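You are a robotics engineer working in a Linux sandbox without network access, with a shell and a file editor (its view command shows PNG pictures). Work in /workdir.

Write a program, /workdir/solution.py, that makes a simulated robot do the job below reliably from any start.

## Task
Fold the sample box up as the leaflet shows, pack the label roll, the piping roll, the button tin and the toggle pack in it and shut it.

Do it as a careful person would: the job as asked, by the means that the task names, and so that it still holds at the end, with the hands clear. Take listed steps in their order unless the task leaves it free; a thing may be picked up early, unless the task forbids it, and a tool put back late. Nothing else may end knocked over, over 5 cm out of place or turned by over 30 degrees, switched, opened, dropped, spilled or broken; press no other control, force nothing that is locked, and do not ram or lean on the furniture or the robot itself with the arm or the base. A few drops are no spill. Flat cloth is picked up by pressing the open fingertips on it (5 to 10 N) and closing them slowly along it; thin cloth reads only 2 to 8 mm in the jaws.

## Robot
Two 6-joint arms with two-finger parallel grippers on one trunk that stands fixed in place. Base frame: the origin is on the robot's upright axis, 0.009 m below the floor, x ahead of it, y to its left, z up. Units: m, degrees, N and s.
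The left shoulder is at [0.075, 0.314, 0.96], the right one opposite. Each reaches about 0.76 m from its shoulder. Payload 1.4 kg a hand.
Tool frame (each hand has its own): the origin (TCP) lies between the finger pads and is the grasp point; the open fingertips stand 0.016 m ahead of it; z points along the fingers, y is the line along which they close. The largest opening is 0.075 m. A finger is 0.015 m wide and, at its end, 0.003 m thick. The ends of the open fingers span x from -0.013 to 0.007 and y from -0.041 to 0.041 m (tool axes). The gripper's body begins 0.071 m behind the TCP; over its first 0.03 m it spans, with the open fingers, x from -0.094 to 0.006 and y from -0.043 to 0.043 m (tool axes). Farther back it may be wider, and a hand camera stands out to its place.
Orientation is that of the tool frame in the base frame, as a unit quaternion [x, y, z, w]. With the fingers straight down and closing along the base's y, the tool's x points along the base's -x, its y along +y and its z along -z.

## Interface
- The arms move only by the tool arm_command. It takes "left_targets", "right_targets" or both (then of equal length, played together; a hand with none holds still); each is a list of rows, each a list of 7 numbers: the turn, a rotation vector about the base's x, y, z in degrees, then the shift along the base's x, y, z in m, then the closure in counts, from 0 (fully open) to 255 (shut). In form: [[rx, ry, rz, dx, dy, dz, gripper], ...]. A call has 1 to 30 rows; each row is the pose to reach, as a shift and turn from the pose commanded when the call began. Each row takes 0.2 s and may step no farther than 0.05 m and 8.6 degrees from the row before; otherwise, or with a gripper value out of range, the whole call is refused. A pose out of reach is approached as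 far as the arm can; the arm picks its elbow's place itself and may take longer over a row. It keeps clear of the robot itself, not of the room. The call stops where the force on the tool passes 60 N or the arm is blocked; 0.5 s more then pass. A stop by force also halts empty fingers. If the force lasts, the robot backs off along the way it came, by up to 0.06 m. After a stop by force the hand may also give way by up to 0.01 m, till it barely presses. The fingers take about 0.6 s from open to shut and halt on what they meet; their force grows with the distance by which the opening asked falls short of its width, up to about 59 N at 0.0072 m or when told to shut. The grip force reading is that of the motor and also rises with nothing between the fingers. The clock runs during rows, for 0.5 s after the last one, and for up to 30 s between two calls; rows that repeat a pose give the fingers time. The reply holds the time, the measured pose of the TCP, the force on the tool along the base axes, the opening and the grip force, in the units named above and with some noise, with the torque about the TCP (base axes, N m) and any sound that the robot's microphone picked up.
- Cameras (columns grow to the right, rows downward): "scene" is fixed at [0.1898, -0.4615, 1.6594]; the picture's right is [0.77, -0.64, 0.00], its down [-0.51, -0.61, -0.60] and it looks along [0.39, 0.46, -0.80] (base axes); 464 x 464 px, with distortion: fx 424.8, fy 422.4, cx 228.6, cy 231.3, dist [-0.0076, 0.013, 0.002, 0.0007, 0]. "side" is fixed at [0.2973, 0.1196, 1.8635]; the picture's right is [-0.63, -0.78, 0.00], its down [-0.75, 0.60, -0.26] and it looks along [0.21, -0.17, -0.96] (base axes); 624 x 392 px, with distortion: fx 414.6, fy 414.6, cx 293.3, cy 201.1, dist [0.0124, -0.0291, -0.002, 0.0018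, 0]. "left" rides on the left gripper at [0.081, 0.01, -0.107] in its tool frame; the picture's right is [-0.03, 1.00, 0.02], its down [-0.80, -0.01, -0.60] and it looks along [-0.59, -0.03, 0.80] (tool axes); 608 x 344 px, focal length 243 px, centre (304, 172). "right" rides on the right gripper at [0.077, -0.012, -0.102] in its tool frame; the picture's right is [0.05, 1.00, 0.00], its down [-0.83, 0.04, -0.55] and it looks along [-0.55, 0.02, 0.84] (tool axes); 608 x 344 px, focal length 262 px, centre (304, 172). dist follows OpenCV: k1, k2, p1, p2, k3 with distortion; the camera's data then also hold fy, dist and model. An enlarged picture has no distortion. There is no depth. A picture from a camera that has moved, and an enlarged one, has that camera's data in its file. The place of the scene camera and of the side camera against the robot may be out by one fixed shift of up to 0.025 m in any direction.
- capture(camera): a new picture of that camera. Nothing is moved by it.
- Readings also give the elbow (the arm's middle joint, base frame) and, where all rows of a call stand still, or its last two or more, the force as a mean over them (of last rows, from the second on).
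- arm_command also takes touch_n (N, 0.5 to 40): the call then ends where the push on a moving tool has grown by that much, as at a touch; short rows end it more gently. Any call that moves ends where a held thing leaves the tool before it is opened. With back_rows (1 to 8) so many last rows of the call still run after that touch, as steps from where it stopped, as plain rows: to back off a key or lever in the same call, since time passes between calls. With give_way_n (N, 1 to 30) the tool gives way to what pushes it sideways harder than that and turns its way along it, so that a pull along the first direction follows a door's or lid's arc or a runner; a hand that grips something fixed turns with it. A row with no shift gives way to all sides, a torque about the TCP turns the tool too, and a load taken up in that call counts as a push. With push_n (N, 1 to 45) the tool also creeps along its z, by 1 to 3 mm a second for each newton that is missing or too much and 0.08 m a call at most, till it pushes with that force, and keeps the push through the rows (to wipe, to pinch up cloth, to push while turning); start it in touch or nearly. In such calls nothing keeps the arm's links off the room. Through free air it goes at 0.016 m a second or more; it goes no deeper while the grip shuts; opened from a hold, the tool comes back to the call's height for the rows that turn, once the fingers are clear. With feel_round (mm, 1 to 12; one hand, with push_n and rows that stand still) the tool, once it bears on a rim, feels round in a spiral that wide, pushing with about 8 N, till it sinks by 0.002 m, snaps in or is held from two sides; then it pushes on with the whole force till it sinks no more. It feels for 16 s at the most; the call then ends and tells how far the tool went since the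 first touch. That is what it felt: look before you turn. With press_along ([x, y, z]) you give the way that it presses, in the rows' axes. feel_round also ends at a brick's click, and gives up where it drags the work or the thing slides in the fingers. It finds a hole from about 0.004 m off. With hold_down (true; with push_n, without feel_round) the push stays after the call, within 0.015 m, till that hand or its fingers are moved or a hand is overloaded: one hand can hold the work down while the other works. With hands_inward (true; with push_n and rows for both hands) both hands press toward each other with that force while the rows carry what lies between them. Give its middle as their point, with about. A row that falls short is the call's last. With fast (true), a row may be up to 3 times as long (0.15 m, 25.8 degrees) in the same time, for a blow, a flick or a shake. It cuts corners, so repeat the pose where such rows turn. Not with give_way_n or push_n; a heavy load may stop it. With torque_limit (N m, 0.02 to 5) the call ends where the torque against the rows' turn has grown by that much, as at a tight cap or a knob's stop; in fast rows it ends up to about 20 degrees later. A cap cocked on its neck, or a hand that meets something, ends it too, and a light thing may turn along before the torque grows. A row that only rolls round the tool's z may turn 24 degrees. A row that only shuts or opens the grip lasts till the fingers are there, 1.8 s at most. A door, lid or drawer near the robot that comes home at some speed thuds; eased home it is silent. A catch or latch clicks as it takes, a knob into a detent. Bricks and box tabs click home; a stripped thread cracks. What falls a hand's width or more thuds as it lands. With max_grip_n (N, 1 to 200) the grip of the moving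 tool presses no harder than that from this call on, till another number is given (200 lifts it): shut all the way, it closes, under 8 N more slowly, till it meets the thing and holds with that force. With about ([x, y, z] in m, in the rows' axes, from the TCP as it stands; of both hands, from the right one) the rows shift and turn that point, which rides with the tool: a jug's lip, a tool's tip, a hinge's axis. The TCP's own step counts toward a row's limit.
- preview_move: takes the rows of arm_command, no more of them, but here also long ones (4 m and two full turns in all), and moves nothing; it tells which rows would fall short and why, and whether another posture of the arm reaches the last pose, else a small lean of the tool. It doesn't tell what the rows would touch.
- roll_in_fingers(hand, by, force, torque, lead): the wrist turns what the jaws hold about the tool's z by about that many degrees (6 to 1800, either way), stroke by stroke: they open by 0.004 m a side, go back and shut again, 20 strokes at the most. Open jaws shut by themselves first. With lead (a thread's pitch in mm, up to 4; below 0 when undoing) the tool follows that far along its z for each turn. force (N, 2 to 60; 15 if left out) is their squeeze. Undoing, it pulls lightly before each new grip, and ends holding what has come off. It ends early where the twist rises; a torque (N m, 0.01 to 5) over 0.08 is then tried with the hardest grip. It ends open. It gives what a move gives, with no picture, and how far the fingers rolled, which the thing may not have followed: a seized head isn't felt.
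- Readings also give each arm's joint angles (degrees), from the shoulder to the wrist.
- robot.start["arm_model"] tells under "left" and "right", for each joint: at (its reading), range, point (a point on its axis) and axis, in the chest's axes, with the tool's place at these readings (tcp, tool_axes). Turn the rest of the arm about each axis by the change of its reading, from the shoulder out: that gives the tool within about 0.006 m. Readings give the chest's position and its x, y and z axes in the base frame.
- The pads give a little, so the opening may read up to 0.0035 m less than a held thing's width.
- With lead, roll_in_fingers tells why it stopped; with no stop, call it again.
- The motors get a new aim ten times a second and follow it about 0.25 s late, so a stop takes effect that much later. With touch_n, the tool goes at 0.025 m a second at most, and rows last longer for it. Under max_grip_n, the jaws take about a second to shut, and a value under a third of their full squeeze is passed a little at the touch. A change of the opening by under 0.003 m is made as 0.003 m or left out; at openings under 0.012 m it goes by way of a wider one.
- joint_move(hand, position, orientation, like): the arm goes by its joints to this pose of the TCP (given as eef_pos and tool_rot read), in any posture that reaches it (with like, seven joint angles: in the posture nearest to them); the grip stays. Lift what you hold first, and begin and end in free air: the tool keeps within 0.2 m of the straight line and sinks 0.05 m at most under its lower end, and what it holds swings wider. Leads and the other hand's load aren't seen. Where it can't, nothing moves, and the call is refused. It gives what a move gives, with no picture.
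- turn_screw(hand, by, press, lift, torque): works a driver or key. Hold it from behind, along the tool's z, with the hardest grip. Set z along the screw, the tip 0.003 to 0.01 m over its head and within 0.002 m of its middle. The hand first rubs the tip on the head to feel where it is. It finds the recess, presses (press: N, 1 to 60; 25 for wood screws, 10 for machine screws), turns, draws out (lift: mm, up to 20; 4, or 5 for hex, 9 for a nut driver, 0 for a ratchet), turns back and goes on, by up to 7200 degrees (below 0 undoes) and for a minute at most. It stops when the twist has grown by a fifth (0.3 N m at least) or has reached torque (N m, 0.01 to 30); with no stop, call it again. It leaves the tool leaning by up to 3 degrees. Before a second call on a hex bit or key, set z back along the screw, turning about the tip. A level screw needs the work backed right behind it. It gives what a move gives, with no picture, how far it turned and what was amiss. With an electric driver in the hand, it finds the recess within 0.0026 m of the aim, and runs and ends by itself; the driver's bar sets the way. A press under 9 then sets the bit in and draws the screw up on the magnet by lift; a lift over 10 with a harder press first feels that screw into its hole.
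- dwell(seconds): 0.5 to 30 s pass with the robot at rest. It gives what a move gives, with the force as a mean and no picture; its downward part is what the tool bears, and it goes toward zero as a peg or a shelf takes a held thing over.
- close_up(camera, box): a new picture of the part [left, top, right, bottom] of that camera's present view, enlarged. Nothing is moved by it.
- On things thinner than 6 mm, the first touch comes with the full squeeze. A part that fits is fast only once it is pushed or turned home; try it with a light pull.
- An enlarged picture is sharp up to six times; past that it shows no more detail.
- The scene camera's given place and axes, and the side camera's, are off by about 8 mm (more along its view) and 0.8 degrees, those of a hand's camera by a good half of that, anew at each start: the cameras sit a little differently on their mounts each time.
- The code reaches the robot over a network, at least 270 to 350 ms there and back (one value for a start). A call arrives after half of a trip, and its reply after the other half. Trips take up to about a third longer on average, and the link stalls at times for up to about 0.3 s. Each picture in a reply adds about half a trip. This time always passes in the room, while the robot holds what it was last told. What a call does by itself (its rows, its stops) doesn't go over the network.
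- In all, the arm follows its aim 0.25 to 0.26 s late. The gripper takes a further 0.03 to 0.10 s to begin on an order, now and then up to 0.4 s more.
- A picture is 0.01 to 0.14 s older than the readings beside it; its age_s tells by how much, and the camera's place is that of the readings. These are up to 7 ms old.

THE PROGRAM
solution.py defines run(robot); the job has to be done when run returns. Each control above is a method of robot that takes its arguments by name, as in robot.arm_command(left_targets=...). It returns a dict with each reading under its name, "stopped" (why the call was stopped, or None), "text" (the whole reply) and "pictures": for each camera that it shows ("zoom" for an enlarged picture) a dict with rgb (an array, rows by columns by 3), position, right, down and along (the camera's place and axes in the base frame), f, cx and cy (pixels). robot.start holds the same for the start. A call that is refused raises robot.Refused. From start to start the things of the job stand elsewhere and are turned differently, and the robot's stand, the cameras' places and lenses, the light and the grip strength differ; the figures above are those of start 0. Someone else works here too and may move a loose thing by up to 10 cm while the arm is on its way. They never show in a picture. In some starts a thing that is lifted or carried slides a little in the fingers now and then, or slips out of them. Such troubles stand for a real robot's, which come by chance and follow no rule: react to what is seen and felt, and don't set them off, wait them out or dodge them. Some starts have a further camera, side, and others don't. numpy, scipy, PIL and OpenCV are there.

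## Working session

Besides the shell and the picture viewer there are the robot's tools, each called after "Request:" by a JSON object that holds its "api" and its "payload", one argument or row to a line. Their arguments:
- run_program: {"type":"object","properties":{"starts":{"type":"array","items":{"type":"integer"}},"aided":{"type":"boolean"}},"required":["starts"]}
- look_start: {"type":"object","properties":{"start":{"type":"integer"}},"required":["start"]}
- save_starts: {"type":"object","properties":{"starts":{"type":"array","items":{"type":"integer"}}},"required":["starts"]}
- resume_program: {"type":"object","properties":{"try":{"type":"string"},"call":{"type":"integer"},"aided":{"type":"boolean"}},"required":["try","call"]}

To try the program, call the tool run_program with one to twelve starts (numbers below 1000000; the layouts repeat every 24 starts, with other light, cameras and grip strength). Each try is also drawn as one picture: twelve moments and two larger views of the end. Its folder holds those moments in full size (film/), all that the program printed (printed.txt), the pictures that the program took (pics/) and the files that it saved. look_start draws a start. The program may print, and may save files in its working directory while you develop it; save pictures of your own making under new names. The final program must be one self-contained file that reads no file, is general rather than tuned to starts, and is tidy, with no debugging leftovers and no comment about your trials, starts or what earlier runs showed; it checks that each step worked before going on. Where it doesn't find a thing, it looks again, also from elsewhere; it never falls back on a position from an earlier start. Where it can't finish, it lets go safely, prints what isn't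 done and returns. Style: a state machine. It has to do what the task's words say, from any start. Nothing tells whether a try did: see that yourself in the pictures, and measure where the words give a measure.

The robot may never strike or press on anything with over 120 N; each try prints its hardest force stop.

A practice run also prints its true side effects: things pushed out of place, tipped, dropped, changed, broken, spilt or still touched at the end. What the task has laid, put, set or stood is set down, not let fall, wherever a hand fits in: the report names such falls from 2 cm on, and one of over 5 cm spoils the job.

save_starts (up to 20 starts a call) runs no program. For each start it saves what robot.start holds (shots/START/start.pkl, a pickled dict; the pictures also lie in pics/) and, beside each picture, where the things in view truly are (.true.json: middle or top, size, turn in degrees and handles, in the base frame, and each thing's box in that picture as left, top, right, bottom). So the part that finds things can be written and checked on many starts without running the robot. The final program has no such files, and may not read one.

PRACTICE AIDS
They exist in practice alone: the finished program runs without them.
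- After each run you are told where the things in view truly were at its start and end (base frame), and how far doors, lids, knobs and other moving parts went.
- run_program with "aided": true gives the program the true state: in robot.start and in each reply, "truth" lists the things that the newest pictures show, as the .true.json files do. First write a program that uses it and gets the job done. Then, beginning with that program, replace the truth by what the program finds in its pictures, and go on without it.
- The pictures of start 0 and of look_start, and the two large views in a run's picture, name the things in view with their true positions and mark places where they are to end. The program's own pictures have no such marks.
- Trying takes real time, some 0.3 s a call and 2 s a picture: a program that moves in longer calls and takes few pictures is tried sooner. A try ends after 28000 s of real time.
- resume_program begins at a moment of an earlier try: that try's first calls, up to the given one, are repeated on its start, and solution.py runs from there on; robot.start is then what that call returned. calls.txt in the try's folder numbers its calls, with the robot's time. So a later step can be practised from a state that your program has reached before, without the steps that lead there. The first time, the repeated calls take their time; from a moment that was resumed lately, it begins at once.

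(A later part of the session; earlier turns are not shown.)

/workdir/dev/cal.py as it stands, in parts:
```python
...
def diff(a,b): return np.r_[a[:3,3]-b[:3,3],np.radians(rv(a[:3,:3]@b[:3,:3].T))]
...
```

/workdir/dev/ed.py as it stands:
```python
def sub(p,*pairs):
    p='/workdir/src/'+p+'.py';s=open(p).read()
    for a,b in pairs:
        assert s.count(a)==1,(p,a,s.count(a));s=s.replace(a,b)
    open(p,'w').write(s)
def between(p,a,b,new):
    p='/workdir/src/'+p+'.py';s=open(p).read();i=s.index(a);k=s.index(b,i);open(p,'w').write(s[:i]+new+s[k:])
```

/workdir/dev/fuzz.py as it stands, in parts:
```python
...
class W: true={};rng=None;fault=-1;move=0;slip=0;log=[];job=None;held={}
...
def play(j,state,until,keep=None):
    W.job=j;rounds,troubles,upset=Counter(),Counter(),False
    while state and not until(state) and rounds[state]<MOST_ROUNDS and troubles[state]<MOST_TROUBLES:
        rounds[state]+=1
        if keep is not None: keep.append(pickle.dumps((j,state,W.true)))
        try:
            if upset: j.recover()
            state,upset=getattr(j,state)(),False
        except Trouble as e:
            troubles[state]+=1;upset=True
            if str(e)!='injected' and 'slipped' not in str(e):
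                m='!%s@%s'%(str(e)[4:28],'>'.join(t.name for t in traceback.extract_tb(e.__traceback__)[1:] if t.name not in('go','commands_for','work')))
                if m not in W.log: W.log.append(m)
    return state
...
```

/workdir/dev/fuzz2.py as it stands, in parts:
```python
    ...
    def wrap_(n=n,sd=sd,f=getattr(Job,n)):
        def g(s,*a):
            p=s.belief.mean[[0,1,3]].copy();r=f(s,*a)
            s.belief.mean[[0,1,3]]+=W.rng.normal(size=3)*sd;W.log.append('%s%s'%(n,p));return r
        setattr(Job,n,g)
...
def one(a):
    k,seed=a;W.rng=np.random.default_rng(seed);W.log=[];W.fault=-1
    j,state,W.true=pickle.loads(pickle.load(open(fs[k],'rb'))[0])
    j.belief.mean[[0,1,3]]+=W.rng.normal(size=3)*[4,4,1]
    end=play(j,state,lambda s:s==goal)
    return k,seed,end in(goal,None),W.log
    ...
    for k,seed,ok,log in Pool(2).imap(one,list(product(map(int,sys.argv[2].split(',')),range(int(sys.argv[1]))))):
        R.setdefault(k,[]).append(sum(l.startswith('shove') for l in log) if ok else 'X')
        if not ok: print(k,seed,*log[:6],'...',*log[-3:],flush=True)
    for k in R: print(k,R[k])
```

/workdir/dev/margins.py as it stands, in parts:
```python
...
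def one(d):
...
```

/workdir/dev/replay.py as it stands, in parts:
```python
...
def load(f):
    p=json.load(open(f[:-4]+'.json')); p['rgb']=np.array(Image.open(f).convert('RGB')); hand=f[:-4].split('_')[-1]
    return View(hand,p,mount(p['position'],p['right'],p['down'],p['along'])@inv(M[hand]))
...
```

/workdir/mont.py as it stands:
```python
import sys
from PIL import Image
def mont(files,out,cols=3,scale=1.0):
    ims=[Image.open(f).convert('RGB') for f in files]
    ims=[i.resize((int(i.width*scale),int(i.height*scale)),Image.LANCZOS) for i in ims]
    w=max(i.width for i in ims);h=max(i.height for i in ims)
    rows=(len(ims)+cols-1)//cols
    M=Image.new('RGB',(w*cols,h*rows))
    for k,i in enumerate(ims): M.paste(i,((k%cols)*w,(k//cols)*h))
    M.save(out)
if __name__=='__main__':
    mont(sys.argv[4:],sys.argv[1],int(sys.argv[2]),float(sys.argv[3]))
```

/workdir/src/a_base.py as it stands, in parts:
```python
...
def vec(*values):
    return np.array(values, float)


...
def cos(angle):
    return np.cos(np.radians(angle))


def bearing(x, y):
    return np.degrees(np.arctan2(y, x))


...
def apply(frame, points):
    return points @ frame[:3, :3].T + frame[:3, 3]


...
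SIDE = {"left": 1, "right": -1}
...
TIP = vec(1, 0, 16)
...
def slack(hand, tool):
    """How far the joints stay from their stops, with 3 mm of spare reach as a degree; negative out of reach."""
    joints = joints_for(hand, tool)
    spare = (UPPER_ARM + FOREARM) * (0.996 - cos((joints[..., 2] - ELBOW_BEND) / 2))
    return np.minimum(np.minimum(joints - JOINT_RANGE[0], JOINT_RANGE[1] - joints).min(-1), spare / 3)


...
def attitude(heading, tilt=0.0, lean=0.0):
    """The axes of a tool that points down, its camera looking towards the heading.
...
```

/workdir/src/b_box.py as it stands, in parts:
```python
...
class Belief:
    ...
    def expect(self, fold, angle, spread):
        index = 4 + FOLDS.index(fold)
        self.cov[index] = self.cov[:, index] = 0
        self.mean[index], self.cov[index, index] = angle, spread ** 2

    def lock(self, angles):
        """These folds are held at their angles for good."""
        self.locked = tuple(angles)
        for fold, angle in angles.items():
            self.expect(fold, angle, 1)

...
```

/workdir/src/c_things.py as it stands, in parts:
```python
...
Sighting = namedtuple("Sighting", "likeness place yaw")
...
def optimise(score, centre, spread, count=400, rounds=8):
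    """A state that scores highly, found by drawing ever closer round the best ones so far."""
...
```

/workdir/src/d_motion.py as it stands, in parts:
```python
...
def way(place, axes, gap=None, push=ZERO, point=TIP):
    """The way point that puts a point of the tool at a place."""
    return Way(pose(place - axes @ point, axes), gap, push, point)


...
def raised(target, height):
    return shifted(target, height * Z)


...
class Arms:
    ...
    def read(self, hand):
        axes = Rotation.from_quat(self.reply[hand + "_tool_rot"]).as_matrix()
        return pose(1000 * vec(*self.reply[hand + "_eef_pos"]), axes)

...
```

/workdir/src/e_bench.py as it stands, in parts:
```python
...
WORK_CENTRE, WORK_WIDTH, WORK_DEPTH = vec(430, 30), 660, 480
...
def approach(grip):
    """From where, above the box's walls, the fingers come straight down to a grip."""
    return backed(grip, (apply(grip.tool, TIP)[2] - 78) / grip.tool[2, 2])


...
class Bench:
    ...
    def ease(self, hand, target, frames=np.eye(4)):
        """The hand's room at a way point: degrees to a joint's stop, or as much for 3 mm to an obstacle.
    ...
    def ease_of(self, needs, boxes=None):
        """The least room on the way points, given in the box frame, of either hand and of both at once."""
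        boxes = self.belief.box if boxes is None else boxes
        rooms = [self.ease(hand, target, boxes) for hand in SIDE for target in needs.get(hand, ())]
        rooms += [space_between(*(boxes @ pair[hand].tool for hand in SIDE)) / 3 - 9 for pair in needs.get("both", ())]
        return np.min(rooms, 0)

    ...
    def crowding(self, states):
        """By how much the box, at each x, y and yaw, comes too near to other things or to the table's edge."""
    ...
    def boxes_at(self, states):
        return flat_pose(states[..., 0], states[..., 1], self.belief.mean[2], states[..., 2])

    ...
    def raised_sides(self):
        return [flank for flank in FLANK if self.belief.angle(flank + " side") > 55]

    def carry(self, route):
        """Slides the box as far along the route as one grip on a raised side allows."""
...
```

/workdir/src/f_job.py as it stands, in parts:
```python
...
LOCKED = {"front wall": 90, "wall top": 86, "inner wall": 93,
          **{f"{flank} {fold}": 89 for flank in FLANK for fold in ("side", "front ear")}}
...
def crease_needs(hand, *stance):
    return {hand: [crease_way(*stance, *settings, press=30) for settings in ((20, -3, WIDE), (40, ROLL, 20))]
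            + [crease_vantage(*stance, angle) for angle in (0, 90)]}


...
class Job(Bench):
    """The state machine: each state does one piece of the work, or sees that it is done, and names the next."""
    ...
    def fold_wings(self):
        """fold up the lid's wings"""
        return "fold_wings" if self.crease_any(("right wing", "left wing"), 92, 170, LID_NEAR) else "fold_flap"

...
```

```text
truly, at the start (base frame, m): sample box middle [0.417, -0.001, 0.735], turned 137.0 degrees; label roll middle [0.392, 0.244, 0.743]; sample box inside top [0.416, -0.002, 0.737], turned 137.0 degrees; piping roll middle [0.238, 0.158, 0.743]; button tin middle [0.611, -0.267, 0.744], turned -94.0 degrees; toggle pack middle [0.538, -0.157, 0.744], turned 81.0 degrees; sample box left lid wing middle [0.36, -0.206, 0.735], turned to 0.0 degrees (shut 90.0, open 0.0); sample box lid middle [0.29, -0.136, 0.735], turned to 0.0 degrees (shut 90.0, open 0.0); sample box left back ear middle [0.432, -0.145, 0.735], turned to 0.0 degrees (shut 90.0, open 0.0); sample box lid flap middle [0.231, -0.198, 0.735], turned to 0.0 degrees (shut 90.0, open 0.0); sample box back wall middle [0.352, -0.07, 0.735], turned to -0.0 degrees (shut 90.0, open 0.0); sample box right side middle [0.337, 0.075, 0.735], turned to 0.0 degrees (shut 90.0, open 0.0); sample box right front ear middle [0.404, 0.145, 0.735], turned to -0.0 degrees (shut 90.0, open 0.0); sample box right lid wing middle [0.215, -0.069, 0.735], turned to 0.0 degrees (shut 90.0, open 0.0); sample box left side middle [0.497, -0.077, 0.735], turned to 0.0 degrees (shut 90.0, open 0.0); sample box right back ear middle [0.272, 0.006, 0.735], turned to 0.0 degrees (shut 90.0, open 0.0)
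truly, at the end (base frame, m): sample box middle [0.397, -0.067, 0.735], turned 0.0 degrees; label roll middle [0.43, -0.035, 0.746]; sample box inside top [0.397, -0.065, 0.737], turned 0.0 degrees; piping roll middle [0.36, -0.036, 0.746]; toggle pack middle [0.434, -0.092, 0.747], turned 179.0 degrees; sample box left front ear middle [0.34, -0.135, 0.759], turned to 89.6 degrees (shut 90.0, open 0.0); sample box wall top middle [0.397, -0.135, 0.782], turned to 85.1 degrees (shut 90.0, open 0.0); sample box front wall middle [0.397, -0.139, 0.759], turned to 89.4 degrees (shut 90.0, open 0.0); sample box inner wall middle [0.397, -0.132, 0.76], turned to 94.0 degrees (shut 90.0, open 0.0); sample box lid flap middle [0.397, -0.127, 0.761], turned to 86.3 degrees (shut 90.0, open 0.0); sample box right front ear middle [0.454, -0.136, 0.758], turned to 89.6 degrees (shut 90.0, open 0.0); sample box left side middle [0.311, -0.066, 0.759], turned to 89.7 degrees (shut 90.0, open 0.0); sample box left lid wing middle [0.318, -0.062, 0.764], turned to 97.6 degrees (shut 90.0, open 0.0); sample box lid middle [0.398, -0.06, 0.781], turned to 93.4 degrees (shut 90.0, open 0.0); sample box right lid wing middle [0.477, -0.063, 0.764], turned to 98.9 degrees (shut 90.0, open 0.0); sample box right side middle [0.484, -0.067, 0.759], turned to 90.4 degrees (shut 90.0, open 0.0)
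truly, parts that move: sample box left lid wing turns from 90 (shut) to 0 (open) degrees: 0 at the start, 0 to 165.6 on the way, 97.6 at the end; sample box lid turns from 90 (shut) to 0 (open) degrees: 0 at the start, -0.2 to 93.4 on the way, 93.4 at the end; sample box left back ear turns from 90 (shut) to 0 (open) degrees: 0 at the start, -13.7 to 153.5 on the way, 89.4 at the end; sample box lid flap turns from 90 (shut) to 0 (open) degrees: 0 at the start, 0 to 119.3 on the way, 86.3 at the end; sample box back wall turns from 90 (shut) to 0 (open) degrees: -0 at the start, -0.8 to 90.6 on the way, 87.4 at the end; sample box right side turns from 90 (shut) to 0 (open) degrees: 0 at the start, 0 to 140.5 on the way, 90.4 at the end; sample box right front ear turns from 90 (shut) to 0 (open) degrees: -0 at the start, -12.5 to 149.3 on the way, 89.6 at the end; sample box right lid wing turns from 90 (shut) to 0 (open) degrees: 0 at the start, 0 to 167.5 on the way, 98.9 at the end

start 2025: the program ran to its end; ended at 1697 s after 585 calls; force stops 0; side effects: none; picture: runs/133_start2025/film.png
truly, at the start (base frame, m): sample box middle [0.41, 0.056, 0.75], turned -53.0 degrees; label roll middle [0.233, 0.354, 0.759]; sample box inside top [0.412, 0.057, 0.752], turned -53.0 degrees; piping roll middle [0.238, 0.169, 0.758]; button tin middle [0.323, -0.165, 0.758], turned 25.0 degrees; toggle pack middle [0.357, -0.281, 0.76], turned 160.0 degrees; sample box inner wall middle [0.292, -0.033, 0.75], turned to 0.0 degrees (shut 90.0, open 0.0); sample box right front ear middle [0.399, -0.09, 0.75], turned to -0.0 degrees (shut 90.0, open 0.0); sample box wall top middle [0.313, -0.017, 0.75], turned to -0.0 degrees (shut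 90.0, open 0.0); sample box front wall middle [0.334, -0.001, 0.75], turned to -0.0 degrees (shut 90.0, open 0.0); sample box left side middle [0.344, 0.144, 0.75], turned to 0.0 degrees (shut 90.0, open 0.0); sample box left front ear middle [0.266, 0.086, 0.75], turned to -0.0 degrees (shut 90.0, open 0.0); sample box left back ear middle [0.42, 0.201, 0.75], turned to 0.0 degrees (shut 90.0, open 0.0); sample box right side middle [0.477, -0.032, 0.75], turned to 0.0 degrees (shut 90.0, open 0.0); sample box back wall middle [0.486, 0.114, 0.75], turned to -0.0 degrees (shut 90.0, open 0.0); sample box left lid wing middle [0.501, 0.249, 0.75], turned to 0.0 degrees (shut 90.0, open 0.0)
truly, at the end (base frame, m): sample box middle [0.397, -0.051, 0.75], turned 1.0 degrees; label roll middle [0.427, -0.015, 0.762]; piping roll middle [0.358, -0.022, 0.761]; button tin middle [0.36, -0.07, 0.761], turned 87.0 degrees; toggle pack middle [0.433, -0.08, 0.763], turned -1.0 degrees; sample box left front ear middle [0.341, -0.12, 0.774], turned to 89.6 degrees (shut 90.0, open 0.0); sample box wall top middle [0.398, -0.119, 0.798], turned to 84.9 degrees (shut 90.0, open 0.0); sample box front wall middle [0.398, -0.122, 0.774], turned to 89.4 degrees (shut 90.0, open 0.0); sample box inner wall middle [0.398, -0.115, 0.775], turned to 94.2 degrees (shut 90.0, open 0.0); sample box lid flap middle [0.398, -0.111, 0.778], turned to 86.9 degrees (shut 90.0, open 0.0); sample box left side middle [0.31, -0.053, 0.774], turned to 89.5 degrees (shut 90.0, open 0.0); sample box left lid wing middle [0.317, -0.048, 0.78], turned to 99.0 degrees (shut 90.0, open 0.0); sample box lid middle [0.397, -0.043, 0.797], turned to 92.7 degrees (shut 90.0, open 0.0); sample box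 left back ear middle [0.335, 0.017, 0.774], turned to 89.4 degrees (shut 90.0, open 0.0); sample box right lid wing middle [0.476, -0.045, 0.78], turned to 97.2 degrees (shut 90.0, open 0.0); sample box right side middle [0.483, -0.049, 0.774], turned to 89.6 degrees (shut 90.0, open 0.0)
truly, parts that move: sample box inner wall turns from 90 (shut) to 0 (open) degrees: 0 at the start, 0 to 109.3 on the way, 94.2 at the end; sample box right front ear turns from 90 (shut) to 0 (open) degrees: -0 at the start, -8.1 to 148.2 on the way, 89.6 at the end; sample box wall top turns from 90 (shut) to 0 (open) degrees: -0 at the start, -0 to 97.3 on the way, 84.9 at the end; sample box front wall turns from 90 (shut) to 0 (open) degrees: -0 at the start, -0 to 91.4 on the way, 89.4 at the end; sample box left side turns from 90 (shut) to 0 (open) degrees: 0 at the start, 0 to 138.3 on the way, 89.5 at the end; sample box left front ear turns from 90 (shut) to 0 (open) degrees: -0 at the start, -8 to 149 on the way, 89.6 at the end; sample box left back ear turns from 90 (shut) to 0 (open) degrees: 0 at the start, -8 to 154.3 on the way, 89.4 at the end; sample box right side turns from 90 (shut) to 0 (open) degrees: 0 at the start, 0 to 138.4 on the way, 89.6 at the end

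start 2037: the program ran to its end; ended at 1704 s after 579 calls; force stops 0; side effects: none; picture: runs/133_start2037/film.png
truly, at the start (base frame, m): sample box middle [0.497, -0.074, 0.74], turned 39.0 degrees; label roll middle [0.375, -0.371, 0.748]; sample box inside top [0.496, -0.073, 0.741], turned 39.0 degrees; piping roll middle [0.295, 0.172, 0.748]; button tin middle [0.458, 0.233, 0.749], turned -9.0 degrees; toggle pack middle [0.511, -0.339, 0.748], turned -107.0 degrees; sample box lid flap middle [0.325, 0.135, 0.74], turned to -0.0 degrees (shut 90.0, open 0.0); sample box lid middle [0.38, 0.069, 0.74], turned to 0.0 degrees (shut 90.0, open 0.0); sample box left lid wing middle [0.301, 0.008, 0.74], turned to -0.0 degrees (shut 90.0, open 0.0); sample box right lid wing middle [0.455, 0.134, 0.74], turned to -0.0 degrees (shut 90.0, open 0.0); sample box back wall middle [0.437, -0.001, 0.74], turned to -0.0 degrees (shut 90.0, open 0.0); sample box left back ear middle [0.352, -0.071, 0.74], turned to -0.0 degrees (shut 90.0, open 0.0); sample box left side middle [0.412, -0.144, 0.74], turned to -0.0 degrees (shut 90.0, open 0.0); sample box right back ear middle [0.522, 0.069, 0.74], turned to -0.0 degrees (shut 90.0, open 0.0); sample box left front ear middle [0.474, -0.22, 0.74], turned to 0.0 degrees (shut 90.0, open 0.0); sample box right side middle [0.582, -0.004, 0.74], turned to 0.0 degrees (shut 90.0, open 0.0)
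truly, at the end (base frame, m): sample box middle [0.398, -0.046, 0.74], turned -1.0 degrees; label roll middle [0.364, -0.064, 0.751]; sample box inside top [0.398, -0.045, 0.741], turned -1.0 degrees; piping roll middle [0.433, -0.012, 0.751]; button tin middle [0.359, -0.006, 0.752], turned -98.0 degrees; toggle pack middle [0.432, -0.069, 0.751], turned -4.0 degrees; sample box wall top middle [0.397, -0.115, 0.787], turned to 85.7 degrees (shut 90.0, open 0.0); sample box front wall middle [0.397, -0.118, 0.763], turned to 89.4 degrees (shut 90.0, open 0.0); sample box inner wall middle [0.397, -0.111, 0.764], turned to 93.4 degrees (shut 90.0, open 0.0); sample box lid flap middle [0.397, -0.107, 0.768], turned to 87.1 degrees (shut 90.0, open 0.0); sample box right front ear middle [0.454, -0.116, 0.763], turned to 89.6 degrees (shut 90.0, open 0.0); sample box left side middle [0.311, -0.045, 0.763], turned to 89.7 degrees (shut 90.0, open 0.0); sample box left lid wing middle [0.319, -0.041, 0.769], turned to 99.6 degrees (shut 90.0, open 0.0); sample box lid middle [0.398, -0.039, 0.787], turned to 92.4 degrees (shut 90.0, open 0.0); sample box left back ear middle [0.339, 0.023, 0.763], turned to 89.4 degrees (shut 90.0, open 0.0); sample box back wall middle [0.399, 0.026, 0.763], turned to 87.3 degrees (shut 90.0, open 0.0)
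truly, parts that move: sample box lid flap turns from 90 (shut) to 0 (open) degrees: -0 at the start, -0 to 116.4 on the way, 87.1 at the end; sample box lid turns from 90 (shut) to 0 (open) degrees: 0 at the start, -0.2 to 92.4 on the way, 92.4 at the end; sample box left lid wing turns from 90 (shut) to 0 (open) degrees: -0 at the start, -0 to 169.1 on the way, 99.6 at the end; sample box right lid wing turns from 90 (shut) to 0 (open) degrees: -0 at the start, -0 to 168.2 on the way, 99 at the end; sample box back wall turns from 90 (shut) to 0 (open) degrees: -0 at the start, -0.8 to 90.6 on the way, 87.3 at the end; sample box left back ear turns from 90 (shut) to 0 (open) degrees: -0 at the start, -22.8 to 152.5 on the way, 89.4 at the end; sample box left side turns from 90 (shut) to 0 (open) degrees: -0 at the start, -0 to 144.3 on the way, 89.7 at the end; sample box right back ear turns from 90 (shut) to 0 (open) degrees: -0 at the start, -4.8 to 153.9 on the way, 89.4 at the end
```

```bash
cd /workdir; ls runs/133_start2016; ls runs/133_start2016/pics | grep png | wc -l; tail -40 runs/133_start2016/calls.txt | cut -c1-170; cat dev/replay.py
```

```text
calls.txt
film
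film.png
pics
printed.txt
solution.py
145
632 1729.3 s arm_command
633 1732.4 s arm_command
634 1732.7 s capture
635 1736.7 s arm_command
636 1737.0 s capture
637 1739.4 s arm_command
638 1742.8 s arm_command
639 1747.1 s arm_command
640 1748.4 s arm_command
641 1751.5 s arm_command
642 1751.8 s capture
643 1755.8 s arm_command
644 1756.2 s capture
645 1758.5 s arm_command
646 1761.7 s arm_command
647 1765.9 s arm_command
648 1767.2 s arm_command
649 1770.2 s arm_command
650 1770.6 s capture
651 1774.3 s arm_command
652 1774.7 s capture
653 1777.0 s arm_command
654 1780.3 s arm_command
655 1784.6 s arm_command
656 1785.8 s arm_command
657 1788.9 s arm_command
658 1789.2 s capture
659 1793.0 s arm_command
660 1793.3 s capture
661 1795.6 s arm_command
662 1799.0 s arm_command
663 1803.3 s arm_command
664 1804.5 s arm_command
665 1807.6 s arm_command
666 1808.0 s capture
667 1809.5 s arm_command
668 1810.8 s arm_command
669 1812.2 s arm_command
670 1814.5 s arm_command
671 1820.9 s arm_command
import sys,json,glob,os; sys.path.insert(0,'/workdir')
from solution import *
from PIL import Image
np.set_printoptions(precision=1,suppress=True,linewidth=200)
def mount(p,r,d,a):
    u,_,v=np.linalg.svd(np.c_[r,d,a]); return pose(1000*vec(*p),u@v)
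M={'left':mount([0.081,0.01,-0.107],[-0.03,1,0.02],[-0.8,-0.01,-0.6],[-0.59,-0.03,0.8]),'right':mount([0.077,-0.012,-0.102],[0.05,1,0],[-0.83,0.04,-0.55],[-0.55,0.02,0.84])}
def load(f):
    p=json.load(open(f[:-4]+'.json')); p['rgb']=np.array(Image.open(f).convert('RGB')); hand=f[:-4].split('_')[-1]
    return View(hand,p,mount(p['position'],p['right'],p['down'],p['along'])@inv(M[hand]))
def open_box(x,y,z,yaw):
    b=Belief(); b.mean[:4]=x,y,z,yaw; b.cov[:4,:4]=np.diag(np.square([15,15,3,6.]))
    b.lock(LOCKED)
    for f,a,s in (('left back ear',90,2),('right back ear',90,2),('back wall',48,8),('lid',12,8),('flap',65,5),('left wing',96,4),('right wing',96,4)): b.expect(f,a,s)
    return b
```

View /workdir/runs/133_start2016/film.png

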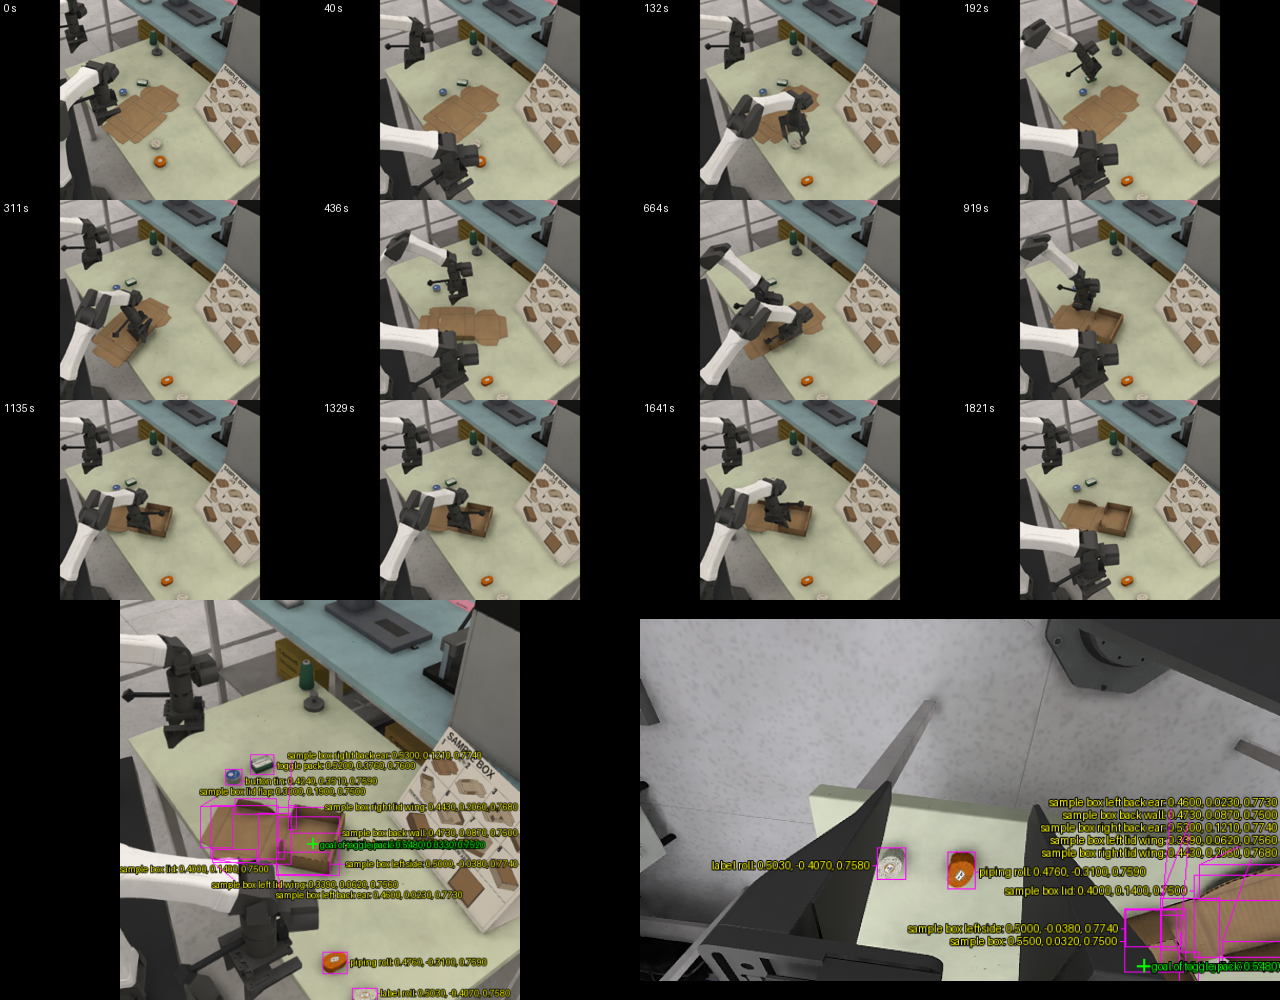

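```bash
cd /workdir && ls runs/133_start2016/pics/*.png | sed 's/.*\///' | tr '\n' ' ' | cut -c1-2500; python3 mont.py /tmp/m.png 3 0.7 $(ls runs/133_start2016/pics/*.png | tail -6); cat > /tmp/r1.py <<'E'
import sys; sys.path.insert(0,'/workdir/dev')
from replay import *
for f in sorted(glob.glob('runs/133_start2016/pics/*.png'))[55:90]:
    v=load(f); print(f[-14:],apply(v.tool,TIP),round(float(bearing(*v.tool[:2,1]))),v.tool[:3,2]*10)
E
python3 /tmp/r1.py
```

```text
000_left.png 000_right.png 000_scene.png 000_side.png 005_left.png 008_left.png 010_left.png 014_left.png 017_left.png 019_left.png 022_right.png 025_right.png 027_right.png 031_right.png 034_right.png 036_right.png 039_right.png 051_right.png 054_right.png 068_right.png 072_left.png 084_left.png 087_left.png 098_left.png 100_left.png 106_left.png 109_left.png 114_left.png 118_right.png 129_right.png 137_right.png 146_right.png 154_right.png 156_right.png 163_right.png 166_left.png 177_left.png 185_left.png 193_left.png 201_left.png 203_left.png 209_left.png 211_left.png 216_right.png 226_right.png 237_left.png 239_left.png 246_left.png 249_right.png 253_left.png 263_left.png 274_right.png 277_left.png 286_left.png 288_left.png 293_right.png 342_right.png 346_right.png 353_right.png 356_left.png 366_left.png 373_left.png 381_left.png 384_right.png 390_right.png 394_left.png 403_left.png 406_right.png 413_right.png 415_right.png 421_right.png 423_right.png 429_right.png 431_right.png 438_right.png 440_right.png 446_right.png 448_right.png 454_right.png 456_right.png 463_right.png 465_right.png 471_right.png 473_right.png 479_right.png 481_right.png 487_right.png 490_right.png 496_right.png 498_right.png 504_right.png 506_right.png 512_right.png 514_right.png 521_right.png 523_right.png 529_right.png 531_right.png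 537_right.png 539_right.png 545_right.png 547_right.png 554_right.png 556_right.png 562_right.png 564_right.png 570_right.png 572_right.png 578_right.png 580_right.png 587_right.png 589_right.png 595_right.png 597_right.png 603_right.png 605_right.png 611_right.png 613_right.png 620_right.png 622_right.png 628_right.png 630_right.png 636_right.png 638_right.png 644_right.png 646_right.png 652_right.png 655_right.png 661_right.png 663_right.png 669_right.png 671_right.png 677_right.png 679_right.png 685_right.png 687_right.png 694_right.png 696_right.png 702_right.png 704_right.png 710_right.png 712_right.png 718_right.png 720_right.png 726_right.png 
/293_right.png [250.8 -88.2 826.4] -165 [-0.6  4.3 -9. ]
/342_right.png [357.6 -60.4 846.2] -165 [-0.6  4.4 -9. ]
/346_right.png [378.7  84.4 827.5] 105 [ 4.5 -0.2 -8.9]
/353_right.png [416.5 -68.1 844. ] -130 [-3.4  2.9 -9. ]
s/356_left.png [428.6 237.1 813.2] 46 [  0.2   0.4 -10. ]
s/366_left.png [427.2 238.2 813.1] 46 [  0.2   0.4 -10. ]
s/373_left.png [398.7 208.  812.8] 46 [  0.2   0.3 -10. ]
s/381_left.png [314.4 109.2 814.6] 47 [  0.2   0.3 -10. ]
/384_right.png [408.6 -60.  831.7] -126 [ 1.6 -1.3 -9.8]
/390_right.png [496.4 -50.2 844. ] -123 [ 1.6 -1.2 -9.8]
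s/394_left.png [318.5  30.  812.5] 40 [ 1.2 -0.7 -9.9]
s/403_left.png [320.5  31.3 816.4] 40 [ 1.3 -0.7 -9.9]
/406_right.png [488.  -47.2 829.8] -123 [ 1.6 -1.2 -9.8]
/413_right.png [497.8 -50.7 845.2] -121 [ 1.6 -1.1 -9.8]
/415_right.png [488.  -48.4 831.2] -121 [ 1.6 -1.2 -9.8]
/421_right.png [498.5 -49.9 848.3] -121 [ 1.6 -1.1 -9.8]
/423_right.png [489.8 -47.6 831.4] -121 [ 1.6 -1.1 -9.8]
/429_right.png [498.3 -50.9 844.1] -121 [ 1.5 -1.1 -9.8]
/431_right.png [488.2 -48.5 831.1] -121 [ 1.6 -1.1 -9.8]
/438_right.png [499.3 -52.  844. ] -121 [ 1.6 -1.2 -9.8]
/440_right.png [491.9 -48.2 831.6] -121 [ 1.7 -1.1 -9.8]
/446_right.png [498.6 -49.5 845.9] -121 [ 1.6 -1.1 -9.8]
/448_right.png [489.6 -45.8 831.3] -121 [ 1.6 -1.1 -9.8]
/454_right.png [498.2 -50.5 842.3] -121 [ 1.6 -1.2 -9.8]
/456_right.png [489.  -46.2 831.9] -121 [ 1.6 -1.1 -9.8]
/463_right.png [500.6 -49.5 849.7] -121 [ 1.6 -1.1 -9.8]
/465_right.png [491.9 -47.3 833. ] -121 [ 1.6 -1.1 -9.8]
/471_right.png [498.5 -50.1 845.5] -121 [ 1.6 -1.1 -9.8]
/473_right.png [489.4 -45.4 831.1] -121 [ 1.6 -1.1 -9.8]
/479_right.png [499.1 -48.8 846.5] -121 [ 1.6 -1.1 -9.8]
/481_right.png [489.8 -45.3 832.3] -121 [ 1.6 -1.1 -9.8]
/487_right.png [497.8 -49.8 846.6] -121 [ 1.6 -1.1 -9.8]
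/490_right.png [488.4 -45.1 832.2] -121 [ 1.6 -1.1 -9.8]
/496_right.png [498.5 -49.3 850.6] -121 [ 1.6 -1.1 -9.8]
/498_right.png [489.3 -47.6 831.6] -121 [ 1.6 -1.1 -9.8]
```

```bash
cd /workdir; cat dev/margins.py | head -30; grep -n "def optimise" -A16 src/a_base.py
```

```text
import sys; sys.path.insert(0,'/workdir/dev')
from replay import *
import solution,pickle
from multiprocessing import Pool
class R: start={h+k:v for h in SIDE for k,v in (('_tool_rot',[0,1,0,0]),('_eef_pos',[.3,0,1]))}
def one(d):
    cv2.setNumThreads(1)
    fs=[f for f in sorted(glob.glob(d+'/pics/*.png')) if not os.path.basename(f).startswith('000')][:12]
    views=[load(f) for f in fs]; it=iter(views); j=Job(R); j.arms.park=lambda *a:None
    def vf(hand,*a):
        v=next(it); assert v.hand==hand
        if hand not in j.calibrated: j.belief.see_fingertips(v,75); j.calibrated.add(hand)
        return v
    j.view_from=vf
    try: j.look_round()
    except Trouble as e: return d+' '+str(e)
    pickle.dump((j.belief,j.desk,j.things,fs),open('/tmp/sv_%s.pkl'%os.path.basename(d),'wb'))
    out=os.path.basename(d)
    for t in THINGS:
        s=j.things[t]
        f=sight(j.belief,views,t,grid((430,0),(330,660),3),lambda p:j.on_table(p)&(j.desk.depth(p)<WORK_DEPTH)&(norm(p-s.place,axis=-1)>45)) if t in('label roll','toggle pack') else None
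        out+=' | %s %.2f'%(t[:3],s.likeness)
        if f: out+=' vs %.2f %s%s'%(f.likeness,f.place.astype(int),''.join(o[:3] for o in THINGS if norm(j.things[o].place-f.place)<40))
    return out
if __name__=='__main__':
    for r in Pool(2).imap(one,sorted(sum((glob.glob('/workdir/runs/%s_*'%n) for n in sys.argv[1:]),[]))): print(r,flush=True)
```

```bash
cd /workdir && export OMP_NUM_THREADS=1; grep -h -A14 "^def optimise" src/*.py; cat > /tmp/r2.py <<'E'
import sys; sys.path.insert(0,'/workdir/dev')
from margins import *
if not os.path.exists('/tmp/sv_133_start2016.pkl'): print(one('/workdir/runs/133_start2016'))
b,d,th,_=pickle.load(open('/tmp/sv_133_start2016.pkl','rb'));j=Job(R);j.belief=j.arms.belief=b;j.desk=d
j.things={t:Sighting(.8,vec(*p),0) for t,p in {'label roll':(503,-407),'piping roll':(476,-310),'button tin':(424,351),'toggle pack':(520,376)}.items()}
b.lock(LOCKED)
for f,a in (('left back ear',90),('right back ear',90),('right wing',98),('left wing',20)): b.expect(f,a,2)
print(d.table,d.stand)
def bring(needs,usual):
    s=j;f=sys._getframe(1)
    c=lambda st:np.minimum(s.ease_of(needs,s.boxes_at(st)),14)-s.crowding(st)/2
    goal=optimise(lambda st:c(st)-norm((st-usual)/[60,60,20],axis=-1),usual,vec(110,150,40),150);now=s.belief.mean[[0,1,3]]
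    print(f.f_locals.get('best'),'now',now,'e%.1f c%.0f'%(s.ease_of(needs),s.crowding(now)),'goal',goal,'e%.1f c%.0f'%(s.ease_of(needs,s.boxes_at(goal)),s.crowding(goal)))
j.bring=bring;j.crease=lambda *a:print('crease',a)
for p in ((550,32,54),(548,30,52),(553,34,56),(546,30,55),(553,30,52)):
    b.mean[[0,1,3]]=p;j.fold_wings()
    print([(o,round(float(j.ease_of(crease_needs(*o))),1)) for o in product(SIDE,['left wing'],(1,-1),(0,8,16,24)) if j.ease_of(crease_needs(*o))>-5])
E
python3 /tmp/r2.py
```

```text
def optimise(score, centre, spread, count=400, rounds=8):
    """A state that scores highly, found by drawing ever closer round the best ones so far."""
    random = np.random.default_rng(0)
    states = centre + spread * random.uniform(-1, 1, (10 * count, len(centre)))
    for shrink in 0.25 * 0.6 ** np.arange(rounds):
        best = states[np.argsort(score(states))[-count // 10:]]
        states = np.r_[best, best.repeat(10, 0) + shrink * spread * random.normal(size=(count, len(centre)))]
    return best[-1]


def off_stand(stand, places):
    return outside_box(turned(places - stand[..., :2], -stand[..., 2]) - (0, 200), (210, 200))


class Desk:
133_start2016 | lab 0.71 vs 0.42 [442 284]but | pip 0.85 | but 0.88 | tog 0.86 vs 0.35 [605 318]
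[297.4  67.1 -75.6] [ 805.2 -148.7 -107.8]
('left', 'left wing', 1, 8) now [550.  32.  54.] e1.2 c0 goal [590.2  28.9  53.7] e14.1 c0
[(('left', 'left wing', 1, 0), 1.3), (('left', 'left wing', 1, 8), 1.2), (('left', 'left wing', 1, 16), 1.2), (('left', 'left wing', 1, 24), 1.2)]
('left', 'left wing', 1, 8) now [548.  30.  52.] e1.2 c0 goal [590.2  28.9  53.7] e14.1 c0
[(('left', 'left wing', 1, 0), 1.2), (('left', 'left wing', 1, 8), 1.2), (('left', 'left wing', 1, 16), 1.2), (('left', 'left wing', 1, 24), 1.1)]
('left', 'left wing', 1, 8) now [553.  34.  56.] e1.7 c0 goal [590.2  28.9  53.7] e14.1 c0
[(('left', 'left wing', 1, 0), 1.7), (('left', 'left wing', 1, 8), 1.7), (('left', 'left wing', 1, 16), 1.7), (('left', 'left wing', 1, 24), 1.6)]
('left', 'left wing', 1, 8) now [546.  30.  55.] e-0.6 c0 goal [590.2  28.9  53.7] e14.1 c0
[(('left', 'left wing', 1, 0), -0.5), (('left', 'left wing', 1, 8), -0.6), (('left', 'left wing', 1, 16), -0.6), (('left', 'left wing', 1, 24), -0.6)]
('left', 'left wing', 1, 8) now [553.  30.  52.] e2.8 c0 goal [590.2  28.9  53.7] e14.1 c0
[(('left', 'left wing', 1, 0), 2.8), (('left', 'left wing', 1, 8), 2.8), (('left', 'left wing', 1, 16), 2.8), (('left', 'left wing', 1, 24), 2.7)]
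```

```bash
cd /workdir && export OMP_NUM_THREADS=1; cat >> /tmp/r2.py <<'E'
b.mean[[0,1,3]]=550,32,54
route=j.route(vec(550,32,54),vec(590,29,54));boxes=j.boxes_at(route);print(route[::4])
for hand,x,y,heading,tilt in product(SIDE,(88,-88),(0,),(-90,90),(-12,0,12,25,34)):
    grip=way(vec(x,y,22),attitude(heading,tilt))
    r=[j.ease(hand,grip,boxes[::4]),j.ease(hand,raised(grip,70),boxes[::4])+3,j.ease(hand,approach(grip),boxes[0])+3]
    if r[0][0]>-3: print(hand,x,y,heading,tilt,*r,slack(hand,boxes[::8]@raised(grip,70).tool))
E
sed -i 's/^for p in ((550.*/for p in ():/' /tmp/r2.py; python3 /tmp/r2.py; grep -n "class Desk" -A62 src/c_things.py; grep -n HAND_CORNERS src/a_base.py
```

```text
[297.4  67.1 -75.6] [ 805.2 -148.7 -107.8]
[[550.   32.   54. ]
 [504.5  32.   53.2]
 [505.9  31.4  53.1]
 [524.5  30.5  53.2]
 [590.   29.   54. ]]
left 88 0 -90 25 [  5.8  19.6  19.   13.2 -44.1] [  4.1  17.4  16.9  11.2 -54.4] 13.266092874982887 [  1.1  13.9 -57.4]
left 88 0 -90 34 [18.6 32.5 31.9 26.   5.6] [17.1 30.5 30.  24.3  4.4] 29.745734726715156 [14.1 27.   1.4]
left -88 0 -90 25 [14.  26.  25.6 20.7  2.9] [ 12.1  23.6  23.2  18.5 -25.4] 21.705365660123068 [  9.1  20.2 -28.4]
left -88 0 -90 34 [27.4 39.3 38.9 34.  16.2] [25.6 37.2 36.8 32.1 14.8] 39.024201410591544 [22.6 33.8 11.8]
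right -88 0 -90 0 [ -2.4  13.5  13.2   7.9 -58.1] [-34.8  11.3  11.1   5.9 -68.6] -31.258937705857306 [-37.8   8.1 -71.6]
right -88 0 -90 12 [  7.3  19.9  19.6  14.7 -33.8] [  5.   17.2  17.   12.2 -45.6] 7.71355674340288 [  2.   14.  -48.6]
right -88 0 -90 25 [14.3 25.6 25.3 20.9  4.3] [ 12.   22.9  22.6  18.4 -22. ] 15.351820046059672 [  9.   19.6 -25. ]
right -88 0 -90 34 [18.3 28.5 28.3 24.3  9.1] [16.3 26.2 25.9 22.1  7.3] 19.393785448241207 [13.3 22.9  4.3]
right -88 0 90 -12 [13.5 18.2 18.2 16.3  7.4] [15.3 21.2 21.2 19.3  6.1] 17.2853914405473 [12.3 18.2  3.1]
right -88 0 90 0 [ 9.6 13.8 13.8 12.2  1.3] [  9.5  16.8  16.8  15.2 -30.6] 10.774313778504531 [  6.5  13.8 -33.6]
right -88 0 90 12 [  4.9   8.8   8.8   7.3 -41.5] [ -2.5  11.8  11.8  10.2 -53.1] -4.57526919936744 [ -5.5   8.8 -56.1]
116:class Desk:
117-    """The table's edges and the leaflet's stand, as some views show them."""
118-
119-    CELL = 5
120-    PLACES = grid((550, 0), (500, 850), CELL)
121-
122-    def __init__(self, belief, views):
123-        def chart(feature, height):
124-            total = seen = 0
125-            for view in views:
126-                values = feature(np.log(plan(belief, view, self.PLACES, height)))
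127-                rays = np.insert(self.PLACES, 2, belief.table, -1) - belief.camera(view)[:3, 3]
128-                weight = np.isfinite(values) * unit(rays)[..., 2] ** 4
129-                total, seen = total + weight * np.nan_to_num(values), seen + weight
130-            return cv2.blur(total / (seen + 1e-3), (3, 3))
131-
132-        def brown(logs):
133-            return np.clip(logs @ vec(2, -1, -1) / 0.25 - 1, -1, 1)
134-
135-        def pale_green(logs):
136-            return np.where(brown(logs) > 0, np.nan, np.clip((logs @ vec(-1, 2.3, -1) + 0.08) / 0.05, -1, 1))
137-
138-        def changing(logs):
139-            slopes = np.concatenate(np.gradient(logs, axis=(0, 1)), -1)
140-            return np.where(brown(logs) > 0, np.nan, np.minimum(norm(slopes, axis=-1) / 0.06, 1))
141-
142-        self.table = self.find_table(chart(pale_green, 0), chart(changing, 0))
143-        blank = edge_points(panel_poses(belief.box, belief.mean[4:]), slice(None, None, 20))[:, :2]
144-        self.stand = self.find_stand({height: chart(brown, height) for height in (0, 45, 90)}, blank)
145-
146-    def read(self, chart, states, places):
147-        """The chart's values at places that are given in the frame (x, y, yaw) of each state."""
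148-        cells = (states[:, None, :2] + turned(places, states[:, 2:3]) - self.PLACES[0, 0]) / self.CELL
149-        return sample(chart, cells[..., ::-1])
150-
151-    def find_stand(self, charts, blank):
152-        """The middle of the stand's front edge and its direction, from the two large pictures on the leaflet."""
153-        large, paper = [-130, -103, -76, 75, 97, 120], [-185, -165, -35, 0, 35, 160, 185]
154-        rows = (3, 45, large), (-1, 45, paper), (-1, 0, large), (-1, 90, large)
155-
156-        def score(states):
157-            return sum(weight * self.read(charts[height], states, vec(*[(x, height / 2) for x in row])).mean(1)
158-                       for weight, height, row in rows) + np.minimum(0, off_stand(states[:, None], blank).min(1) / 30)
159-
160-        spots = self.table[:2] + turned(vec(*[(x, 400) for x in range(-450, 451, 150)]), self.table[2])
161-        found = vec(*[optimise(score, vec(*spot, self.table[2]), vec(160, 90, 35), 500) for spot in spots])
162-        return found[score(found).argmax()]
163-
164-    def find_table(self, colour, change):
165-        """The middle of the table's front edge and its direction: the top is of one colour, which ends there."""
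166-        def along_edges(chart, states, depths):
167-            ends = vec(*product(TABLE_HALF_WIDTH - depths, range(30, 300, 30)))
168-            places = np.r_[vec(*product(range(-570, 571, 30), depths)), ends, ends * [-1, 1]]
169-            return self.read(chart, states, places).mean(1)
170-
171-        def score(states):
172-            depths = vec(8, 18, 30, 50)
173-            return (along_edges(colour, states, depths) - along_edges(colour, states, -depths)
174-                    + 2 * along_edges(change, states, vec(0)) - 2 * along_edges(change, states, depths + 8))
175-
176-        return optimise(score, vec(230, 0, -90), vec(130, 250, 30))
177-
178-    def depth(self, places):
113:HAND_CORNERS = vec(*[(x, side * y, z) for x, y, z in [(0, 41, 16), (-95, 45, -55), (100, 22, -110), (-45, 54, -170)]
```

```bash
cd /workdir && export OMP_NUM_THREADS=1 && python3 - <<'E'
import sys; sys.path[:0]=['dev']
from ed import sub
sub('e_bench',
("""        self.desk, self.calibrated = None, set()
""","""        self.desk, self.calibrated, self.moved_from = None, set(), []
"""),
("""            return True
        if self.raised_sides():
            self.carry(""","""            return True
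        stuck = sum(norm(now - state) < 10 for state in self.moved_from) > 1
        if stuck and self.ease_of(needs) > 0:
            return True
        self.moved_from.append(now)
        if self.raised_sides():
            self.carry("""),
("""            astray = np.maximum(0, norm(states[..., :2] - WORK_CENTRE, axis=-1) - 100).sum(-1)
            return -self.crowding(states).sum(-1) - (norm(np.diff(states, axis=-2), axis=-1).sum(-1) + astray) / 10
""","""            astray = np.maximum(0, norm(states[..., :2] - WORK_CENTRE, axis=-1) - 100)
            efforts = norm(np.diff(states, axis=-2), axis=-1) * (1 + (astray[..., 1:] + astray[..., :-1]) / 20)
            return -self.crowding(states).sum(-1) - efforts.sum(-1) / 10
"""),
("""            if count > 1:
                options.append(((tilt""","""            if count == len(route) or count and norm(route[count - 1] - route[0]) > 10:
                options.append(((tilt"""))
E
grep -n "PLANAR =" src/b_box.py; ./build final; python3 /tmp/r2.py | cut -c1-150
python3 - <<'E'
s=open('/workdir/dev/fuzz2.py').read()
s=s.replace("""            s.belief.mean[[0,1,3]]+=W.rng.normal(size=3)*sd;""","""            if n=='carry':
                q=s.belief.mean[[0,1,3]];i=norm(a[0]-q,axis=1).argmin();s.belief.mean[[0,1,3]]+=np.clip(a[0][max(0,i-6)]-q,[-4,-4,-2],[4,4,2])
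            s.belief.mean[[0,1,3]]+=W.rng.normal(size=3)*sd*(W.noise if n=='carry' else 1);""")
s=s.replace("W.fault=-1\n","W.fault=-1;W.noise=.1+.9*(seed%2)\n").replace("    j.belief.mean[[0,1,3]]+=W.rng","    j.moved_from=[];j.desk.table=j.desk.table+W.rng.normal(size=3)*[6,6,1]\n    for h in SIDE: j.belief.mean[j.belief.arm[h][:6]]+=.5*W.rng.normal(size=6)\n    j.belief.mean[[0,1,3]]+=W.rng")
s=s.replace("sum(l.startswith('shove') for l in log) if ok","'%d+%d%s'%(sum(l.startswith('shove') for l in log),sum(l.startswith('carry') for l in log),''.join(l[:14] for l in log if l[0]=='!')) if ok").replace("print(k,R[k])","print(k,*R[k])")
open('/workdir/dev/fuzz2.py','w').write(s)
s=open('/workdir/dev/fuzz.py').read()
s=s.replace("    W.job=j;rounds","    j.__dict__.setdefault('moved_from',[]);W.job=j;rounds")
open('/workdir/dev/fuzz.py','w').write(s)
E
```

```text
[297.4  67.1 -75.6] [ 805.2 -148.7 -107.8]
[[550.   32.   54. ]
 [560.3  30.3  55. ]
 [570.4  29.4  55.1]
 [580.3  28.8  55. ]
 [590.   29.   54. ]]
left 88 0 -90 25 [  5.8   3.   -2.2 -33.3 -44.1] [  4.1 -25.  -34.2 -43.8 -54.4] 13.266092874982887 [  1.1 -37.2 -57.4]
left 88 0 -90 34 [18.6 15.8 12.6  9.3  5.6] [17.1 14.4 11.3  8.1  4.4] 29.745734726715156 [14.1  8.3  1.4]
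left -88 0 -90 25 [14.  10.5  7.6  4.9  2.9] [ 12.1   8.6   5.8   3.2 -25.4] 21.705365660123068 [  9.1   2.8 -28.4]
left -88 0 -90 34 [27.4 23.8 20.9 18.2 16.2] [25.6 22.2 19.4 16.8 14.8] 39.024201410591544 [22.6 16.4 11.8]
right -88 0 -90 0 [ -2.4 -33.3 -42.2 -50.7 -58.1] [-34.8 -44.5 -53.1 -61.4 -68.6] -31.258937705857306 [-37.8 -56.1 -71.6]
right -88 0 -90 12 [  7.3   4.5   1.7 -25.9 -33.8] [  5.   -7.4 -29.9 -37.9 -45.6] 7.71355674340288 [  2.  -32.9 -48.6]
right -88 0 -90 25 [14.3 12.1  9.7  7.1  4.3] [ 12.    9.9   7.6   5.1 -22. ] 15.351820046059672 [  9.    4.6 -25. ]
right -88 0 -90 34 [18.3 16.7 14.5 12.   9.1] [16.3 14.8 12.6 10.2  7.3] 19.393785448241207 [13.3  9.6  4.3]
right -88 0 90 -12 [13.5 11.3 10.3  9.7  7.4] [15.3 13.6 11.3  8.9  6.1] 17.2853914405473 [12.3  8.3  3.1]
right -88 0 90 0 [9.6 7.6 6.7 4.  1.3] [  9.5   7.2   4.7 -22.6 -30.6] 10.774313778504531 [  6.5   1.7 -33.6]
right -88 0 90 12 [  4.9   2.  -25.5 -33.8 -41.5] [ -2.5 -29.3 -37.5 -45.6 -53.1] -4.57526919936744 [ -5.5 -40.5 -56.1]
```

```bash
cd /workdir && cat > dev/last_overview.py <<'E'
# last picture taken from the overview pose (right hand, above the box) of each run
import sys; sys.path.insert(0,'/workdir/dev')
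from replay import *
for d in sys.argv[1:]:
    fs=[f for f in sorted(glob.glob(d+'/pics/*_right.png'))[-14:] if abs(load(f).tool[2,2]+cos(11))<.012 and load(f).tool[2,3]>850]
    print(fs[-1])
E
F=$(python3 dev/last_overview.py runs/133_start2022 runs/133_start2032 runs/133_start2017 runs/133_start2019); echo $F; python3 mont.py /tmp/m.png 2 0.9 $F
```

```text
runs/133_start2022/pics/557_right.png runs/133_start2032/pics/558_right.png runs/133_start2017/pics/572_right.png runs/133_start2019/pics/583_right.png
```

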